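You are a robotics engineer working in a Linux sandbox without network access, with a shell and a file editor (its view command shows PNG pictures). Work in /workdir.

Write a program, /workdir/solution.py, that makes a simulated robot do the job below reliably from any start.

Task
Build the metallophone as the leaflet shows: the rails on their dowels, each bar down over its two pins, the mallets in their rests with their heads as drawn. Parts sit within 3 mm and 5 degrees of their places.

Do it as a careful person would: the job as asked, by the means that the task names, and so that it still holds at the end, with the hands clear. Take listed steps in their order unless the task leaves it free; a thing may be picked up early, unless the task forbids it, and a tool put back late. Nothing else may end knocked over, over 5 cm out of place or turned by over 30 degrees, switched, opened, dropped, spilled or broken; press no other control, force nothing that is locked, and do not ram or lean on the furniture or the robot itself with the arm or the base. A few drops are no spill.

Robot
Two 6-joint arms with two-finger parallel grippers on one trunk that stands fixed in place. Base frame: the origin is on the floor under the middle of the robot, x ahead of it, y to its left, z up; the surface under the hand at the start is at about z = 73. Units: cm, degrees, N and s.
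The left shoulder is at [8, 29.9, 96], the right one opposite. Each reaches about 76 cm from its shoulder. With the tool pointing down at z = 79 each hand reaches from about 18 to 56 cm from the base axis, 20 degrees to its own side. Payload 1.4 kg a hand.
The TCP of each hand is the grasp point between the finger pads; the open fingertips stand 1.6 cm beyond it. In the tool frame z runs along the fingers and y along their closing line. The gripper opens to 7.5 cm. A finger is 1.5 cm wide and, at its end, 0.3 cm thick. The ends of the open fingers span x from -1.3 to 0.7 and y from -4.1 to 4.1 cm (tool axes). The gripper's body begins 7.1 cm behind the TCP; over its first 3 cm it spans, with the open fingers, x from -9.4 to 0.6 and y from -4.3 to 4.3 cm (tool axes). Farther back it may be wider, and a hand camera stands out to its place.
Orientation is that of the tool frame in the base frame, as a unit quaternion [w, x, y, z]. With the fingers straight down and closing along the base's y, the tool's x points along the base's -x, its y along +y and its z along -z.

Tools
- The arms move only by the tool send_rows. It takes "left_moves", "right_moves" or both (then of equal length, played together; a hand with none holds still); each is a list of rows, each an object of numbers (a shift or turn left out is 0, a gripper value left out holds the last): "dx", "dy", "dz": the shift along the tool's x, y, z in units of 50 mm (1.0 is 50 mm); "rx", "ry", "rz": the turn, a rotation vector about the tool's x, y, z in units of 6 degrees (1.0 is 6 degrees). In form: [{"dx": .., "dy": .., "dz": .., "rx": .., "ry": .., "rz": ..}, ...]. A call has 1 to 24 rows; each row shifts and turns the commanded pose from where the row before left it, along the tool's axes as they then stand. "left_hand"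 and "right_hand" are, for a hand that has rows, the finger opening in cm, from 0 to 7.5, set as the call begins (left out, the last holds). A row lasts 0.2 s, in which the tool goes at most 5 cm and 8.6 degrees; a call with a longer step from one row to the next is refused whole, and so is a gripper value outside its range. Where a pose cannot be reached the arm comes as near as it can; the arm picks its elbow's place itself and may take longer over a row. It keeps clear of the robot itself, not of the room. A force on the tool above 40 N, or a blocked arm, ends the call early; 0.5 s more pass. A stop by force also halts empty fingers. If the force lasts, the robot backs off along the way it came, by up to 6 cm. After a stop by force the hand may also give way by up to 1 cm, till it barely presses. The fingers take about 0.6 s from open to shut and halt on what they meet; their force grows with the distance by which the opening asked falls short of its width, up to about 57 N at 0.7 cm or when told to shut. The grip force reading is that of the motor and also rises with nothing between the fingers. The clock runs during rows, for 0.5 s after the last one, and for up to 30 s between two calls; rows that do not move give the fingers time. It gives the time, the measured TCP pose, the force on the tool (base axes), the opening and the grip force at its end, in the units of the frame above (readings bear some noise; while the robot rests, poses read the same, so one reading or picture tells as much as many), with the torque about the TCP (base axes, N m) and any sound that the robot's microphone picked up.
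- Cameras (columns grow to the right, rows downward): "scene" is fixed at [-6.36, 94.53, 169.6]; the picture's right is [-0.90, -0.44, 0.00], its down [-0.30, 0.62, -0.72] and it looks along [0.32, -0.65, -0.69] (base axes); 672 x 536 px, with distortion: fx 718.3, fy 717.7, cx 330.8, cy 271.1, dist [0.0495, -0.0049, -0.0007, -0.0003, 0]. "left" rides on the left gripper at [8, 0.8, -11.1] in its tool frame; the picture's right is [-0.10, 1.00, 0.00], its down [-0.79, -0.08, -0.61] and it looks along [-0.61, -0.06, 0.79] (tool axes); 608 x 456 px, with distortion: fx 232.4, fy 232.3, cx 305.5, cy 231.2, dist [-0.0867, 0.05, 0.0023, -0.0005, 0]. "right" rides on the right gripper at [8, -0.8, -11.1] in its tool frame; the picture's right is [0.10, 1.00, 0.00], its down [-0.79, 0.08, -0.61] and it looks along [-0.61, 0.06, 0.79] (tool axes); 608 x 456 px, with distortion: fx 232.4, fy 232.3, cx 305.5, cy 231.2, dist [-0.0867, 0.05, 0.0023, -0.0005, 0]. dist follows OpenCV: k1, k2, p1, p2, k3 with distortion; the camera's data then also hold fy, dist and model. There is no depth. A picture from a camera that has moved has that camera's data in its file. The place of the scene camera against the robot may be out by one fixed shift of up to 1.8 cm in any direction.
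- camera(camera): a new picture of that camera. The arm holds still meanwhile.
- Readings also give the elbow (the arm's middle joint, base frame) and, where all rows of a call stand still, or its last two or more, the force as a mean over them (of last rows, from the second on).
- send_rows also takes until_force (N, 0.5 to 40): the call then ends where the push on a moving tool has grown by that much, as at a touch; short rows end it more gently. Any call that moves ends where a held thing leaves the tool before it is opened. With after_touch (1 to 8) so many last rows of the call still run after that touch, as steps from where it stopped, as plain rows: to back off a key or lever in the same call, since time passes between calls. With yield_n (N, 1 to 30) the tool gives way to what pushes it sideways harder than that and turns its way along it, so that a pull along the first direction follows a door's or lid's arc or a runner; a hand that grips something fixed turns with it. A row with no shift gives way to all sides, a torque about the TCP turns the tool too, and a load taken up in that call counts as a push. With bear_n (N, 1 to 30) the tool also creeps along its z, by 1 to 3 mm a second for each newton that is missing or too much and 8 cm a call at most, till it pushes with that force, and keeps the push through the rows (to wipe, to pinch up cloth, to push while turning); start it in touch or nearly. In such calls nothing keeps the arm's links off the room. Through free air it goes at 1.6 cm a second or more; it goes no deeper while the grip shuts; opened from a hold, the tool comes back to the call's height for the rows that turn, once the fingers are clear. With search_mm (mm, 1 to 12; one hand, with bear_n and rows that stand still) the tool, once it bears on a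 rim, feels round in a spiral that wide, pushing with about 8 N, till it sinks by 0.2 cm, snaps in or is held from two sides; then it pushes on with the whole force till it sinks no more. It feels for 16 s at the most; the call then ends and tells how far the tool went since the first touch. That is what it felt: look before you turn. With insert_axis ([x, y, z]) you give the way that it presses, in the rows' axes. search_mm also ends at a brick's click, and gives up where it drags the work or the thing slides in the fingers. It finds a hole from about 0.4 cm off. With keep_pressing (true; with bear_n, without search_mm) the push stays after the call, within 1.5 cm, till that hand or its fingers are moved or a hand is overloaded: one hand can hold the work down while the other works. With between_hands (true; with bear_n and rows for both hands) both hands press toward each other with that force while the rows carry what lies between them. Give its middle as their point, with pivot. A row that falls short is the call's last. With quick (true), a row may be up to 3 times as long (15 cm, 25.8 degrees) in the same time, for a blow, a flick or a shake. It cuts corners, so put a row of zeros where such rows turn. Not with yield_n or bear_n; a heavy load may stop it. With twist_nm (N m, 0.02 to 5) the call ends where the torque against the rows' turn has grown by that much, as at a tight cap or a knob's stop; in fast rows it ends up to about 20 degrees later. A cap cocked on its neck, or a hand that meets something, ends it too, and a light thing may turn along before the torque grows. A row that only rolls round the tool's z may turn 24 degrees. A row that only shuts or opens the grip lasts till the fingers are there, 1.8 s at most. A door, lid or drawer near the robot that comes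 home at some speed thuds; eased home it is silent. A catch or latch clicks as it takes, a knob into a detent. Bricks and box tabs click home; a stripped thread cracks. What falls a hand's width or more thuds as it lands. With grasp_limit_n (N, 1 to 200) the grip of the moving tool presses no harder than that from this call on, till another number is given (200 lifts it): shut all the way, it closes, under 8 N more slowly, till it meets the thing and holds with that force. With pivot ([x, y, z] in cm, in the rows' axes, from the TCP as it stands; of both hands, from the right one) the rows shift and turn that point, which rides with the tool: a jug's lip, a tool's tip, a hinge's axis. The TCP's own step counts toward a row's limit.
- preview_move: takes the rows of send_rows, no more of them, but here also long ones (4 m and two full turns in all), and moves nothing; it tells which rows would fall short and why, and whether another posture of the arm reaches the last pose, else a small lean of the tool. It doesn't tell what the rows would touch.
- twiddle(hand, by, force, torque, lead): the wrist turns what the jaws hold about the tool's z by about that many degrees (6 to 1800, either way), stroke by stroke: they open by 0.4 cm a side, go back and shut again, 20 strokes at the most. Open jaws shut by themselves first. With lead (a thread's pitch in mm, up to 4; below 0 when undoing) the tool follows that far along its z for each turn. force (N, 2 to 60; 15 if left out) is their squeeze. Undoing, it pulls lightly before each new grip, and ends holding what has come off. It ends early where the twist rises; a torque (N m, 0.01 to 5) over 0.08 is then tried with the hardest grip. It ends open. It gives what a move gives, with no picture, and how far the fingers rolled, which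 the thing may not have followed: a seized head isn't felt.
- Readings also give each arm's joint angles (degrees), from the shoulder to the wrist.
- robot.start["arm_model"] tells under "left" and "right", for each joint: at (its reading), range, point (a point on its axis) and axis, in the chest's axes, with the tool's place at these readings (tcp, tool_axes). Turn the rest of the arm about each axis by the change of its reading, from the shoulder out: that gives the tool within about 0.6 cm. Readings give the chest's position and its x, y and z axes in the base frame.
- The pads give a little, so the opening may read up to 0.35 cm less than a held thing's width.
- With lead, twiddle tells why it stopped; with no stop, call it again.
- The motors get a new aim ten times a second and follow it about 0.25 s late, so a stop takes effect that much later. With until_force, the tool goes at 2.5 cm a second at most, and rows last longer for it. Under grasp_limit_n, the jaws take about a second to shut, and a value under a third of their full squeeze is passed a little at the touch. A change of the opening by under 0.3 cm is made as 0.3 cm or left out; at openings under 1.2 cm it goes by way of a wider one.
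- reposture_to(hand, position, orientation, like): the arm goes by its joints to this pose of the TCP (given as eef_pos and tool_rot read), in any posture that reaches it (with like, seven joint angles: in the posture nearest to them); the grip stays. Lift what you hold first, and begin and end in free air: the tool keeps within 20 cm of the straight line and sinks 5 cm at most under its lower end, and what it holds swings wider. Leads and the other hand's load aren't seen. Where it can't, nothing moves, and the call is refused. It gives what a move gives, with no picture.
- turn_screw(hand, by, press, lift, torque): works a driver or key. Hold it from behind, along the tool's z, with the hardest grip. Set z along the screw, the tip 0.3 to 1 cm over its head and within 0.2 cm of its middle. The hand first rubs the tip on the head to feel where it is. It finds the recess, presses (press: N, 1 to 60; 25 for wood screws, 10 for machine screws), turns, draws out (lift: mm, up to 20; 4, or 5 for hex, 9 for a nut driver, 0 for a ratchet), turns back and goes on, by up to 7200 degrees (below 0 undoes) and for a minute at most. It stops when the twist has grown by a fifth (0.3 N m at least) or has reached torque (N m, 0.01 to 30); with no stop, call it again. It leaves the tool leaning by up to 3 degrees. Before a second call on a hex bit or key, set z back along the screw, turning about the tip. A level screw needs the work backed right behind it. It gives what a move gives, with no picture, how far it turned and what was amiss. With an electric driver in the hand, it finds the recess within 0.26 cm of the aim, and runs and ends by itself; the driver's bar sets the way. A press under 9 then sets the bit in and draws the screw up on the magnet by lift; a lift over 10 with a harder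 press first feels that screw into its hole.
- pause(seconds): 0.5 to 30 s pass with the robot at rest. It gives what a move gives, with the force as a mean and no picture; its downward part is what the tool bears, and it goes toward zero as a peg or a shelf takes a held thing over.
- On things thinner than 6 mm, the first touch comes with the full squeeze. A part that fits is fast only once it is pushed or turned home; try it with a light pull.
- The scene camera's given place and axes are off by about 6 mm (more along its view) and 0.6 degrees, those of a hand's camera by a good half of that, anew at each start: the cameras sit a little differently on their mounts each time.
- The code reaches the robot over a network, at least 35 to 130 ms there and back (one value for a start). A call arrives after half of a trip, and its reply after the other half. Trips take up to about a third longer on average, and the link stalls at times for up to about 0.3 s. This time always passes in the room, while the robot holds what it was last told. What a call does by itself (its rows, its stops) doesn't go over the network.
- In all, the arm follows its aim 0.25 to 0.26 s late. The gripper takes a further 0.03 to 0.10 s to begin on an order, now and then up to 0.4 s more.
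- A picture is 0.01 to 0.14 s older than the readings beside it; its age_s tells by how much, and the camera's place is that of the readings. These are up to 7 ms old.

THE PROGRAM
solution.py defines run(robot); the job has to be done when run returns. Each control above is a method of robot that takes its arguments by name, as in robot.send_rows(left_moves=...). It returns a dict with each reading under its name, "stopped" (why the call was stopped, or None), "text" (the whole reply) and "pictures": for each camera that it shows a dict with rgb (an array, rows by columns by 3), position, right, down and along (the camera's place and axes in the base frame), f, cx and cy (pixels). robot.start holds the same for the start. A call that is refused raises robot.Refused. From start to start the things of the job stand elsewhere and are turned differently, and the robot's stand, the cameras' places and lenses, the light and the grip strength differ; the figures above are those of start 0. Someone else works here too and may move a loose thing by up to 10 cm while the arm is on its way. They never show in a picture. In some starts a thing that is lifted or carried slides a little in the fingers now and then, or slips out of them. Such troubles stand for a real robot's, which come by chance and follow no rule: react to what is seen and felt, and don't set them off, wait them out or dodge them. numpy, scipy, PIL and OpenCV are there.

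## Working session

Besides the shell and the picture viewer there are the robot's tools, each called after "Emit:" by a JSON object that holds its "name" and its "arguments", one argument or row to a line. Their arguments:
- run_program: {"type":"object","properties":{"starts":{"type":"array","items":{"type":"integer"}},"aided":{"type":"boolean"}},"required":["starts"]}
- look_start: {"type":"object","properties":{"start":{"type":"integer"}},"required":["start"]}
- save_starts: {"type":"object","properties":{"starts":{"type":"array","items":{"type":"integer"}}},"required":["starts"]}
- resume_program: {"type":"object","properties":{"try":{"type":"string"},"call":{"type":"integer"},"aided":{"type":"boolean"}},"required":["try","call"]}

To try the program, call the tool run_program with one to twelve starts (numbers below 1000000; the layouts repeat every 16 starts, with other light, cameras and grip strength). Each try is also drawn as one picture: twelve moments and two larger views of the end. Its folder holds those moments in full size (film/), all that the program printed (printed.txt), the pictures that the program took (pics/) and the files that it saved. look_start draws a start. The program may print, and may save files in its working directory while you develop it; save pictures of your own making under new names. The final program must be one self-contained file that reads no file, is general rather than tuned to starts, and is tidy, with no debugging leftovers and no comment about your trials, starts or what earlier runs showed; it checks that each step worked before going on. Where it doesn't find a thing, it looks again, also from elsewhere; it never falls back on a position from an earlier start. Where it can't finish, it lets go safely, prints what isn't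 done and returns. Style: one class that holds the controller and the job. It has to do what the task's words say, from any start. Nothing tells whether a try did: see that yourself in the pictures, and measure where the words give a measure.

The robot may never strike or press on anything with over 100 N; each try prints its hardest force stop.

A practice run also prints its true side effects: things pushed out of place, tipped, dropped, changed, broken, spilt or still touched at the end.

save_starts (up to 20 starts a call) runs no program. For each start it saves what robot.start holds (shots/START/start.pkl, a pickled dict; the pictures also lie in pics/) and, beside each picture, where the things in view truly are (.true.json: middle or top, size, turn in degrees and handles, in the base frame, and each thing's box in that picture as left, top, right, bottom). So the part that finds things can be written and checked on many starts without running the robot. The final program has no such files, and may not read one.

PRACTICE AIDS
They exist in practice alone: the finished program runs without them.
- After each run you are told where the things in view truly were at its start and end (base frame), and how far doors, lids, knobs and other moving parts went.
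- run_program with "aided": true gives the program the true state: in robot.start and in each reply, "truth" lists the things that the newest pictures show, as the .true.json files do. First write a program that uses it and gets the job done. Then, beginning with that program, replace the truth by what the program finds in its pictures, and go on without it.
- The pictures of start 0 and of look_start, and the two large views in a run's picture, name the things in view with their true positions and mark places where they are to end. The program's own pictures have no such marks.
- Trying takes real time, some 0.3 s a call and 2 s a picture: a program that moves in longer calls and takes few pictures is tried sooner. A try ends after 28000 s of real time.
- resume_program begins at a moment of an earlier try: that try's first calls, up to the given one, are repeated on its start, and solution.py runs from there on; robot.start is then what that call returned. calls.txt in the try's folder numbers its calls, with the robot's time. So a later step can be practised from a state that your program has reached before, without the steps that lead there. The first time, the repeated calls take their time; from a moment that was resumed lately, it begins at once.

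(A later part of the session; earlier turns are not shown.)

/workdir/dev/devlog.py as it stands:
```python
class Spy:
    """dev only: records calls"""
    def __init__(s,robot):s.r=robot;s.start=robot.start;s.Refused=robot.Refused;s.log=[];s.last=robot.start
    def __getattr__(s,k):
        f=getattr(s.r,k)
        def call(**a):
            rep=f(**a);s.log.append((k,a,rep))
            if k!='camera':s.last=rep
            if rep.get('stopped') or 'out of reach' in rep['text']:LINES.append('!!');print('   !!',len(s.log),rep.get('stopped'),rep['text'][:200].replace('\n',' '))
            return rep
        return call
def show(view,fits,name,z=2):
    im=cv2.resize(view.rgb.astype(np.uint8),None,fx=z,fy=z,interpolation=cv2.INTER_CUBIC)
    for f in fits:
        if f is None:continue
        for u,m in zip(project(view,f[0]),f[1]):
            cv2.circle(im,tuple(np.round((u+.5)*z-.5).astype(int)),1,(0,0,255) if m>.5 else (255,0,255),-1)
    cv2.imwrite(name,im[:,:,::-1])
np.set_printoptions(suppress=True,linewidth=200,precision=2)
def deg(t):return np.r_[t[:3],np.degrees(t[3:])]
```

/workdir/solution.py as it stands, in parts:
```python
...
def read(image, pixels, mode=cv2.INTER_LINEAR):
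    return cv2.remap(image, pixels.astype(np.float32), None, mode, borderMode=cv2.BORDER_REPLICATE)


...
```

```bash
cd /workdir && sed 's/cam [0-9./]* d[0-9./]* box [0-9.]* [-0-9.,]*//' runs/028_start95/printed.txt | grep -vE "watch True|guesses|recheck True" | cut -c1-150 | head -70
```

```text
  0  109 FIND rail [12.2  0.2  6.7]
  5  126   spot rail 0.91 [9.57 0.22 4.82] 88 slope 0 bank 180 5
  5  126 ROUTE rail left final c0 t10/10 l23/23   0s
 13  150   shut True 1.73 amiss [ 0.02  0.06 -0.11] 
 15  152 MEETING [ -23.   32.  137.  -68.  -58. -111.] [ 21.  25. 141. -58.  46. 100.] [-2.99 -0.    1.97] 1s
 22  169    sees 0.77/263 [-0.03  0.   -0.69  1.28  0.9   0.03]
 24  173    sees 0.73/218 [ 0.02  0.01  0.05 -0.06 -0.26 -0.07]
 26  175    sees 0.71/207 [-0.05 -0.03  0.13 -0.33  0.   -0.09]
 28  176    sees 0.69/196 [ 0.01  0.02  0.11 -0.19 -0.26  0.09]
 30  179   shut True 1.73 amiss [ 8.01  2.34 12.83] 
 34  190 HANDED True 1.73
 34  190 ABANDON 1.73
 41  209 FIND rail [-6.19 -0.51  0.05]
 47  226   spot rail 0.98 [-6.17 -0.68 -0.  ] -90 slope 0 bank 0 47
 47  226 ROUTE rail right final c2 t0/0 l31/16   0s
 55  253   shut True 4.06 amiss [-0.02  0.12 -0.11] 
 57  255  route rail right final c0 t1/0 l32/16   0s
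 67  270   lower
 74  279   confirm rail True True  0.77 0.76 [ 0.1  0.5  0.  -0.5  0.5 -0. ]
 74  279 FIRST True
 74  279 ROUTE rail right STOP [-6.  0.  0.] 90 c17 t30/30 l31/18   3s
 81  294   shut True 4.06 amiss [ 0.1  -0.04  0.02] 
 85  303 SPILL -42.0
 87  306 FIND rail [-6.  0.  3.]
 92  318   spot rail 0.98 [-5.7   0.01 -0.  ] 90 slope -0 bank -0 92
 92  318 ROUTE rail left final c6 t0/0 l39/20   0s
100  348   shut True 4.06 amiss [-0.06 -0.04 -0.11] 
102  350  route rail left final c5 t1/0 l38/20   0s
112  369   lower
119  378   confirm rail True True  0.66 0.66 [-0.1  0.3 -0.  -0.4  0.2 -0. ]
119  378 SECOND True
                                                                                                                                                      
BRIEF {'FIND': 3, 'ROUTE': 4, 'HANDED': 1, 'ABANDON': 1, 'STOP': 1}
calls 119 pictures 41 clock 378.3
```

```bash
cd /workdir && ls && wc -l src/*.py && awk 'length>120{print FILENAME": "FNR}' src/*.py; cat mk.sh; ls runs | tail -5
```

```text
dev
mk.sh
pics
runs
shots
solution.py
src
start0
v
   72 src/a_geometry.py
  129 src/b_kit.py
  301 src/c_pictures.py
  239 src/d_arms.py
  500 src/e_control.py
  473 src/f_job.py
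 1714 total
cd /workdir; cat src/*.py dev/devlog.py dev/trace.py $1 > solution.py
026_start84
026_start89
026_start95
027_start95
028_start95
```

```bash
cd /workdir && cat src/f_job.py
```

```text
    # ---- planning

    def places(self, part):
        """The free places of a part in the finished instrument: poses, each with a cost."""
        if part.kind == 'bar':
            pins = [max(apply(rail.pose, [(side * part.station, 0, FELT_TOP) for side in (1, -1)]),
                        key=lambda pin: pin[1] * part.station) for rail in self.rails]
            pose = spanning(*sorted(pins, key=lambda pin: pin[0]))
            return [(pose, 0), (pose @ turn(z=180), 40)]
        if part.kind == 'rail':
            found = [(self.box.pose @ spanning(*np.c_[ends, [RAIL_SEAT] * 2]) @ turn(z=flip), 5 * near)
                     for near, ends in enumerate(DOWELS) for flip in (0, 180)]
        else:
            found = [(self.box.pose @ level(*rest) @ turn(x=roll), 0) for rest in RESTS for roll in range(-50, 51, 10)]
        taken = [other.pose for other in self.parts if other.seated and other is not part and other.kind == part.kind]
        return [(pose, cost) for pose, cost in found if all(norm(pose[:2, 3] - t[:2, 3]) > 1.5 for t in taken)]

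    def vacant(self, part):
        """Those of a part's places in which no loose part lies."""
        loose = [other for other in self.standing(part, self.board, self.box) if not other.seated]
        return [(pose, cost) for pose, cost in self.places(part) if room(placed(pose, load_points(part)), loose) > 0.1]

    def stopovers(self, part, roll=0):
        """Poses on the bare board, clear of everything else, in which a part can be put down."""
        rest, things, poses = lying(part, 0, 0, 0, [posed(self.board, shift(10))], roll), self.standing(part), []
        for x, y, yaw in grid(np.arange(-14, -5, 2), np.arange(-16, 17, 4), range(0, 360, 30)):
            points = apply(level(x, y, 0.9, yaw), grid(np.linspace(-part.half, part.half, 25), (-1, 1), [0]))
            if points[:, 0].min() > -17 and room(np.c_[points, np.full(50, 0.8)], things) > 0:
                poses.append(level(x, y, 0, yaw) @ rest)
        return poses

    def strain(self, arm, tools):
        """Roughly what it costs the arm to hold these poses and to rise from them; inf beyond reach."""
        usual = np.mean([moment.joints for moment in arm.moments] or [arm.joints], axis=0)
        tools = tools @ inv(self.reading_error(arm, usual)[0])
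        gap = np.minimum(*(leeway(joints_at(arm.hand, self.anchor @ shift(z=rise) @ tools)) for rise in (0, 4)))
        return np.where(gap > 0, 0.04 * np.maximum(0, 12 - gap) ** 2 + 3 * np.abs(tools[..., 2, 1]), np.inf)

    def hindrance(self, arm, part, pose, way, extra, loosely=False):
        """What it costs to bring the hand, opened by so much extra, down to a part at this pose; inf if it can't
        be done. Loosely, the hand may stay as much higher as its fingertips need to keep off the board."""
        tool, width = pose @ way.tool, way.width
        key = (arm.hand, extra, tool.tobytes())
        if key not in self.hindrances:
            things, hand = self.standing(part) + [posed(part, pose)], placed(tool, hand_points(width + extra))
            lift = max(0, -hand[:, 2].min()) * loosely
            gap = min(self.off_platform(shift(z=rise), hand) for rise in (0, 4))
            self.hindrances[key] = np.inf
            if (gap > -0.3 and all(room(hand + (0, 0, lift + rise, 0), things) > -0.05 for rise in (0, 1, 2.5))
                    and room(placed(shift(z=lift) @ tool, hand_points(width)), things[:-1]) > -0.05
                    and all(leeway(self.aim(arm, shift(z=rise) @ tool)) > 1.5 for rise in (0, 3.5))):
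                hidden = not self.in_view(arm, tool, bearings(part, pose) - (0.7, 0, 0))
                self.hindrances[key] = 3 * beyond_board(hand) + 3 * lift + 5 * max(0, 1 - gap) + 30 * hidden
        return self.hindrances[key]

    def plan(self, part, start, ends, arms, ways, final=True):
        """The cheapest move of a part from start to one of the ends (pose, cost); None if there is none."""
        poses, tools = np.array([pose for pose, _ in ends]), np.array([way.tool for way in ways])
        held = arms[0].load is part and len(ways) == 1
        costs = np.full((len(arms), len(ways), len(ends)), np.inf)
        for a, arm in enumerate(arms):
            first = np.array([way.cost for way in ways]) + (0 if held else self.strain(arm, start @ tools))
            able = np.isfinite(first)
            costs[a, able] = (first[able, None] + [cost for _, cost in ends]
                              + self.strain(arm, poses @ tools[able, None]))
        checked, extras = set(), {}
        while np.isfinite(costs.min()):
            a, w = np.unravel_index(costs.min(2).argmin(), costs.shape[:2])
            arm, way, e = arms[a], ways[w], costs[a, w].argmin()
            if not held and (a, w) not in extras:
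                tight = np.isinf(self.hindrance(arm, part, start, way, 1.4))
                extras[a, w] = 0.7 if tight else 1.4
                costs[a, w] += self.hindrance(arm, part, start, way, extras[a, w]) + 12 * tight
            elif (a, w, e) not in checked:
                checked.add((a, w, e))
                costs[a, w, e] += self.hindrance(arm, part, poses[e], way, 0.9, not final)
            else:
                return SimpleNamespace(arm=arm, way=way, extra=extras.get((a, w)), end=poses[e], number=e,
                                       cost=costs[a, w, e], final=final)

    def route(self, part, holder=None):
        """The next move of a part: to its place if that is cheap enough, else to a stopover from which it is.
        One that lies rolled over is only picked up."""
        self.hindrances = {}
        quarter = 0 if holder else quarters(part, part.pose)
        ways, places = ways_to_grasp(part, quarter), self.vacant(part)
        for way, missed in itertools.product(ways, part.missed):
            way.cost += 8 * np.exp(-norm(twist(inv(missed) @ way.tool) * (1, 1, 1, 4, 4, 4)) ** 2 / 2)
        if quarter:
            return self.plan(part, part.pose, [(part.pose, 0)], self.arms, ways)
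        if not places:
            return None
        means = ([holder], [present_way(holder)]) if holder else (self.arms, ways)
        direct = self.plan(part, part.pose, places, *means)
        if direct and direct.cost < STOPOVER_COST + 2:
            return direct
        ways = [way for way in ways if way.flush or part.kind != 'bar']
        poses, tools = np.array(self.stopovers(part)), np.array([way.tool for way in ways])
        onward = np.full(len(poses), np.inf)
        for arm in self.arms if len(poses) else ():
            last = (self.strain(arm, np.array([pose for pose, _ in places]) @ tools[:, None])
                    + [cost for _, cost in places]).min(1) + [way.cost for way in ways]
            onward = np.minimum(onward, (self.strain(arm, poses[:, None] @ tools) + last).min(1))
        checked = set()
        while np.isfinite(onward).any():
            usable = np.flatnonzero(onward < onward.min() + 15)
            move = self.plan(part, part.pose, list(zip(poses[usable], onward[usable] + STOPOVER_COST)), *means, False)
            if not move:
                onward[usable] = np.inf
            elif direct and direct.cost <= move.cost:
                break
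            elif usable[move.number] in checked:
                return move
            else:
                checked.add(usable[move.number])
                then = self.plan(part, move.end, places, self.arms, ways)
                onward[usable[move.number]] = then.cost if then else np.inf
        return direct

    def shove(self, bar):
        """A short drag of a bar along its ground to where there is room to grasp it; None if there is none."""
        things, roll = self.standing(bar), 90 * quarters(bar, bar.pose)
        sheet = placed(bar.pose, grid(np.linspace(-bar.half, bar.half, 45), np.linspace(-1.1, 1.1, 9), [0.25], [0]))
        least = min(room(sheet, things) - 0.05, 0.05)
        low = lying(bar, *bar.pose[:2, 3], heading(bar.pose), things, roll)
        for distance, way in grid((2.2, 1.3, 3.2), (0, 180, 90, 270, 45, 135, 225, 315)):
            step = level(0, 0, 0, heading(bar.pose) + way)[:3, 0] * distance
            end = shift(*step) @ bar.pose
            rest = lying(bar, *end[:2, 3], heading(end), things, roll)
            if (all(room(placed(shift(*share * step), sheet), things) > least for share in np.linspace(0.2, 1, 5))
                    and (bearings(bar, low) - bearings(bar, rest))[:, 2].max() < 0.6
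                    and self.plan(bar, end, [(end, 0)], self.arms, ways_to_grasp(bar, roll // 90))):
                return self.plan(bar, bar.pose, [(end, 0)], self.arms, ways_to_drag(bar))

    def meeting(self, giver, taker):
        """A pose in the air at which the taker can get the giver's part by its top, and the way; or None."""
        part, held = giver.load, inv(giver.grip)
        turns = np.array([turn(z=yaw) @ turn(y=pitch) @ turn(x=roll) for yaw, pitch, roll
                          in grid(range(0, 360, 30), range(-90, 91, 30), range(0, 360, 15))])
        poses = inv(self.anchor) @ shift(36, 0, 95) @ turns[np.abs(turns[:, 2, 0]) * part.half < 9]

        def effort(arm, tool):
            tools = poses @ tool
            apart = SIDES[arm.hand] * (self.anchor @ tools @ (-4.4, 0, -16.6, 1))[:, 1]
            return (self.strain(arm, tools) + self.strain(arm, tools @ shift(z=-6)) + 2 * np.maximum(0, 12 - apart)
                    + 20 * np.maximum(0, tools[:, 2, 2] + 0.2))

        first, giving, choices = effort(giver, held), placed(held, hand_points(giver.opening)), []
        for way in ways_to_grasp(part, by_pins=False):
            if not way.flush and abs(way.tool[2, 1]) < 0.01 and abs(way.tool[2, 0]) < 0.6:
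                costs = first + effort(taker, way.tool) + 0.3 * way.cost
                choices.append((costs.min(), poses[costs.argmin()], way))
        for cost, pose, way in sorted(choices, key=lambda choice: choice[0]):
            taking = placed(way.tool, np.vstack([hand_points(way.width + extra) for extra in (0, 2)]))
            gaps = norm(giving[:, None, :3] - taking[:, :3], axis=2) - giving[:, 3:] - taking[:, 3]
            if np.isfinite(cost) and gaps.min() > 0.7:
                return pose, way

    # ---- handling

    def recheck(self, arm, part):
        """Looks whether a part lies about where it was, and notes its pose."""
        view = self.look(arm, part) or self.look(arm)       # with little else in sight, go by the part itself
        if not view:
            return False
        fit = self.inspect(view, part, part.pose, spread(np.array([0.4, 0.3, 0.2]), np.array([3, 2, 2])))
        seen = fit and fit.score > 0.68 - 0.1 * (quarters(part, part.pose) % 2) - 0.025 * min(part.searches, 4)
        if seen:
            part.pose = self.settled(view, part, fit)
        return seen

    def holding(self, arm):
        return arm.opening > max(present_way(arm).width - 0.6, 0.12)

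    def watch(self, arm):
        """Looks at the part in the hand, and notes how it sits there. Tells whether that is seen."""
        part = arm.load
        if not self.holding(arm):
            return False
        view = self.picture(arm)
        oriented = self.orient(arm, view)
        tool, best = view.pose @ inv(arm.mount), None
        loose = (0.01, 1, 0.01) if part.kind == 'mallet' else 1     # the pads keep a shaft truer than it is seen
        for cm, degrees, enough in ((0.15, 1, 0.72), (0.6, 5, 0.6), (1.5, 18, 0)):
            doubt = spread(np.array([cm, 0.1, cm]), np.array([1 + degrees / 6, degrees, 1 + degrees / 12]) * loose)
            fit = self.inspect(view, part, tool @ arm.grip, doubt, tool @ shift(z=1))
            if fit and (not best or fit.score > best.score + 0.08 and fit.met.sum() > best.met.sum()):
                best = fit
            if best and best.score > enough:
                break
        if best and best.score > 0.45:
            arm.grip = inv(tool) @ best.pose
        part.pose = tool @ arm.grip
        return oriented and bool(best) and best.score > 0.45

    def approach(self, part, move, opening):
        """Brings the hand just over a part, watching whether it still lies as it did. Tells if the hand is there."""
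        arm, planned = move.arm, part.pose
        if not self.travel(arm, shift(z=4) @ planned @ move.way.tool, opening):
            return False
        for tries, gap in enumerate((2, 1.4, 1.4, 1.4)):
            if not self.recheck(arm, part):
                self.find(part)
                return False
            goal = shift(z=gap) @ part.pose @ move.way.tool
            if (norm(bearings(part, part.pose) - bearings(part, planned), axis=1).max() > 0.6
                    or part.pose[:3, 2] @ planned[:3, 2] < 0.98 and part.kind != 'mallet'
                    or not self.come_down(arm, goal)):
                return False
            amiss = np.abs((inv(goal) @ self.tool(arm))[:3, 3])
            if tries and amiss[0] < 0.4 and amiss[1] < move.extra / 5 + 0.04 * tries:
                return abs(arm.opening - opening) < 0.35
        return False

    def pick(self, part, move):
        """Takes hold of a part and lifts it. Tells whether it is in the hand."""
        arm, way, planned = move.arm, move.way, part.pose
        if not self.approach(part, move, way.width + move.extra):
            if part.pose is not None and norm(part.pose - planned) < 0.4:
                part.missed.append(way.tool)
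            return False
        grasp = shift(z=-0.3 * way.flush) @ part.pose @ way.tool
        self.sink(arm, self.tool(arm)[2, 3] - grasp[2, 3])
        if not self.shut(arm, part, way):
            self.let_go(arm, way.width + move.extra)
            part.missed.append(way.tool)
            return False
        part.seated, part.moves = False, part.moves + 1
        self.sink(arm, -3, pace=0.5)
        self.watch(arm)
        return self.holding(arm)

    def drag(self, bar, move):
        """Presses the shut fingertips on a bar, and draws it along."""
        arm, step = move.arm, (move.end - bar.pose)[:3, 3]
        if self.approach(bar, move, 0):
            self.sink(arm, self.tool(arm)[2, 3] - apply(bar.pose, (0, 0, BAR_TOP / 2))[2] - FINGER_END + 0.6)
            start = self.tool(arm)
            for _ in range(2):
                self.nudge(arm, shift(*(step - (self.tool(arm) - start)[:3, 3]) * (1, 1, 0)))
            self.sink(arm, -4, pace=0.5)

    def shut(self, arm, part, way):
        """Shuts the fingers on a part. Tells whether they stop at its width."""
        self.play(arm, [], opening=0, rest=4)
        if -0.35 < arm.opening - way.width < 0.08:
            arm.load, arm.grip = part, gripped(part, way.tool)
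        return arm.load is part

    def hand_over(self, giver):
        """Passes a part that is held by the wrong side to the other hand. Gives the arm that then has it."""
        part, taker = giver.load, next(arm for arm in self.arms if arm is not giver)
        meeting = self.meeting(giver, taker)
        part.missed.append(inv(giver.grip))
        if not (meeting and self.travel(giver, meeting[0] @ inv(giver.grip))):
            return giver
        self.look(giver)
        pose, way, taker.parked = self.tool(giver) @ giver.grip, meeting[1], False
        near = self.transfer(taker, pose @ way.tool @ shift(z=-9), way.width + 2)
        self.look(taker)
        for gap, cm, degrees in ((5, 1, 4), (2.5, 0.4, 2), (0.5, 0.3, 1.5), (-0.15, 0.2, 1)):
            fit = near and self.holding(giver) and self.inspect(self.picture(taker), part, pose, spread(cm, degrees))
            near = fit and fit.score > 0.5
            if near:
                pose = fit.pose
                near = self.nudge(taker, pose @ way.tool @ shift(z=-gap) @ inv(self.tool(taker)), pace=0.6)
        keeper, other = (taker, giver) if near and self.shut(taker, part, way) else (giver, taker)
        other.load = None
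        self.play(other, [], opening=min(other.opening + 2, WIDEST), rest=3)
        self.nudge(other, shift(*-7 * self.tool(other)[:3, 2]), pace=1)
        self.park(other)
        return keeper

    def let_go(self, arm, opening):
        """Opens the fingers this far and draws them up."""
        self.play(arm, [], opening=opening, rest=3)
        arm.load = None
        self.sink(arm, -3.5, pace=0.6)

    def offsets(self, part, goal):
        """How far to the side of its goal a part's worse end is, and how high its two ends are over it."""
        off = bearings(part, part.pose) - bearings(part, goal)
        return norm(off[:, :2], axis=1).max(), off[:, 2]

    def line_up(self, arm, place):
        """Brings the part in the hand just over this place on the box. Tells whether it is there."""
        part = arm.load
        for tries, gap in enumerate((0.9, 0.35, 0.35, 0.35, 0.35)):
            goal = shift(z=part.travel + gap) @ self.box.pose @ place
            if not (self.come_down(arm, goal @ inv(arm.grip)) and self.watch(arm)):
                return False
            if tries and self.offsets(part, self.box.pose @ place)[0] < part.play + 0.02 * tries:
                break
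        return True

    def lower(self, arm, place):
        """Lowers the part in the hand into its place and centres it there, step by step under the camera.
        Tells whether it got there."""
        part, overtravel, circled = arm.load, 0, False
        for step in range(9):
            goal, slack = self.box.pose @ place, 0.012 * step
            aside, heights = self.offsets(part, goal)
            down = heights.min() < 0.28 + slack and heights.max() < 0.58 + slack
            if down and aside < 0.08 + slack:
                return True
            if step and heights.max() > 1.05:       # an end rides on its pin or dowel
                if circled or aside > 0.45:
                    return False
                circled = self.sink(arm, 0.1, circling=0.4)
            elif overtravel > 1.8 or step and aside > 0.45:
                return False
            else:
                height = heights.mean() if down else max(0.12, heights.mean() - 1.1)
                self.nudge(arm, level(*goal[:3, 3] + (0, 0, height), heading(goal))
                           @ inv(level(*part.pose[:3, 3], heading(part.pose))))
                overtravel += heights.mean() - height
            if not self.watch(arm):
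                return False
            overtravel -= heights.mean() - self.offsets(part, goal)[1].mean()
        return self.in_place(part)

    def seat(self, arm, place):
        """Takes the part in the hand into this place on the box. Tells whether it sits there."""
        part = arm.load
        if not self.travel(arm, shift(z=part.travel + 2) @ self.box.pose @ place @ inv(arm.grip)):
            return False
        for _ in range(4):
            if not (self.watch(arm) and self.line_up(arm, place)):
                return False
            if self.lower(arm, place):
                return True
            self.sink(arm, self.offsets(part, self.box.pose @ place)[1].min() - part.travel - 2, pace=0.4)
        return False

    def lay_down(self, arm, pose):
        """Sets the part in the hand down on the board. Tells whether it lies there."""
        if not self.travel(arm, shift(z=3.5) @ pose @ inv(arm.grip)):
            return False
        self.watch(arm)
        return (self.holding(arm) and self.come_down(arm, shift(z=1.6) @ pose @ inv(arm.grip))
                and self.sink(arm, placed(self.tool(arm), self.bulk(arm))[:, 2].min() + 0.1))

    def in_place(self, part):
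        """Whether a part, as last seen, sits in one of its places."""
        return any(aside < min(0.19 + 0.02 * part.moves, 0.27) and np.abs(heights).max() < 0.3
                   for aside, heights in (self.offsets(part, goal) for goal, _ in self.places(part)))

    def examine(self, view, part, goal):
        """The fit of a part near its place, lying flat unless the picture speaks against that; or None."""
        free = self.inspect(view, part, goal, spread(np.array([0.3, 0.2, 0.3]), 2))
        if not free or free.score < 0.55:
            return None
        flat = self.inspect(view, part, goal, spread(np.array([0.15, 0.1, 0.01]), np.array([0.05, 0.05, 0.7])))
        return flat if flat and flat.score > free.score - 0.04 else free

    def confirm(self, view, part, place):
        """Looks for a part at this place on the box, and notes whether it sits there. Tells if it is seen."""
        fit = view and self.examine(view, part, self.box.pose @ place)
        if fit:
            part.pose = fit.pose
            part.seated = self.in_place(part)
        return bool(fit)

    def deliver(self, arm):
        """Takes the part in the hand to its place, or to a stopover, and lets go of it there."""
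        part = arm.load
        for _ in range(3):
            move = self.holding(arm) and self.route(part, arm)
            if not move:
                break
            place = inv(self.box.pose) @ move.end
            if self.seat(arm, place) if move.final else self.lay_down(arm, move.end):
                self.let_go(arm, part.width + 0.9)
                part.pose = move.end
                if not (move.final and self.confirm(self.look(arm, part), part, place) or self.recheck(arm, part)):
                    self.find(part)
                return
        self.abandon(arm)

    def put_down(self, arm):
        """Frees the hand. A part that is still held is set down on the board first."""
        part = arm.load
        if self.holding(arm):
            poses = self.stopovers(part, 90 * quarters(part, DOWN @ arm.grip))
            ends = [(pose, 0.1 * norm(pose[:3, 3] - part.pose[:3, 3])) for pose in poses]
            self.hindrances = {}
            move = ends and self.plan(part, part.pose, ends, [arm], [present_way(arm)], final=False)
            if not (move and self.lay_down(arm, move.end)) and self.holding(arm):
                self.sink(arm, placed(self.tool(arm), self.bulk(arm))[:, 2].min(), until_force=6)
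        part.pose = self.tool(arm) @ arm.grip
        self.let_go(arm, present_way(arm).width + 1.4)

    def abandon(self, arm):
        """Frees the hand, and finds the part again."""
        part = arm.load
        self.put_down(arm)
        self.find(part)

    # ---- the job

    def install(self, part):
        """Makes a few attempts to get one part into its place."""
        for _ in range(5):
            if part.seated or part.pose is None and not self.find(part):
                return
            part.seated = self.in_place(part)
            if part.seated or not self.vacant(part):
                return
            move, rolled = self.route(part), quarters(part, part.pose)
            if not move:
                move = part.kind == 'bar' and self.shove(part)
                if move:
                    self.drag(part, move)
                if not (self.find(part) and move):
                    return
            elif not self.pick(part, move):
                if move.arm.load:
                    self.abandon(move.arm)
            elif rolled:
                self.abandon(self.hand_over(move.arm))
            else:
                self.deliver(move.arm)

    def complete(self, stage):
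        """Goes round these parts till they all sit in their places. Tells whether they do."""
        for _, part in itertools.product(range(4), stage):
            self.install(part)
        return all(part.seated for part in stage)

    def review(self):
        """Looks the instrument over from several sides, and notes which parts don't sit in their places."""
        views = [self.look_at(apply(self.box.pose, (x, y, 3)), pitch=pitch)
                 for x, y, pitch in ((2, 8, 0), (-5, 0, -20), (-5, 0, 20), (2, -8, 0))]
        for part in self.parts[2:]:
            if part.seated:
                goal = min((goal for goal, _ in self.places(part)), key=lambda goal: norm(goal - part.pose))
                fits = filter(None, (self.examine(view, part, goal) for view in views if view))
                clearest = sorted(fits, key=lambda fit: -fit.score * fit.met.sum() ** 0.3)[:3]
                clearest.sort(key=lambda fit: norm(bearings(part, fit.pose) - bearings(part, goal)))
                if clearest:
                    part.pose = clearest[len(clearest) // 2].pose
                part.seated = bool(clearest or self.find(part)) and self.in_place(part)

    def assemble(self):
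        """Rails, bars and mallets, in that order; what the review finds amiss is done again."""
        self.rails.sort(key=lambda rail: 99 if rail.pose is None else -rail.pose[0, 3])
        for _ in range(3):
            if not all(self.complete(stage) for stage in (self.rails, self.bars, self.mallets)):
                return
            self.review()
            if all(part.seated for part in self.parts):
                return

    def build(self):
        try:
            if self.survey():
                self.assemble()
            else:
                print('The work board was not found.')
        except (self.robot.Refused, ValueError) as trouble:
            print('The work was broken off:', trouble)
            self.start_afresh()
        for arm in self.arms:
            if arm.load:
                self.put_down(arm)
            self.park(arm)
        missing = [part.name for part in self.parts if not part.seated]
        print('Not in place: ' + ', '.join(missing) + '.' if missing else 'The metallophone is built.')


def run(robot):
    Metallophone(robot).build()
```

```bash
cd /workdir && ./mk.sh && python -c "import ast;ast.parse(open('solution.py').read())" && wc -l solution.py && cp -r src /tmp/src029
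```

```text
1868 solution.py
```

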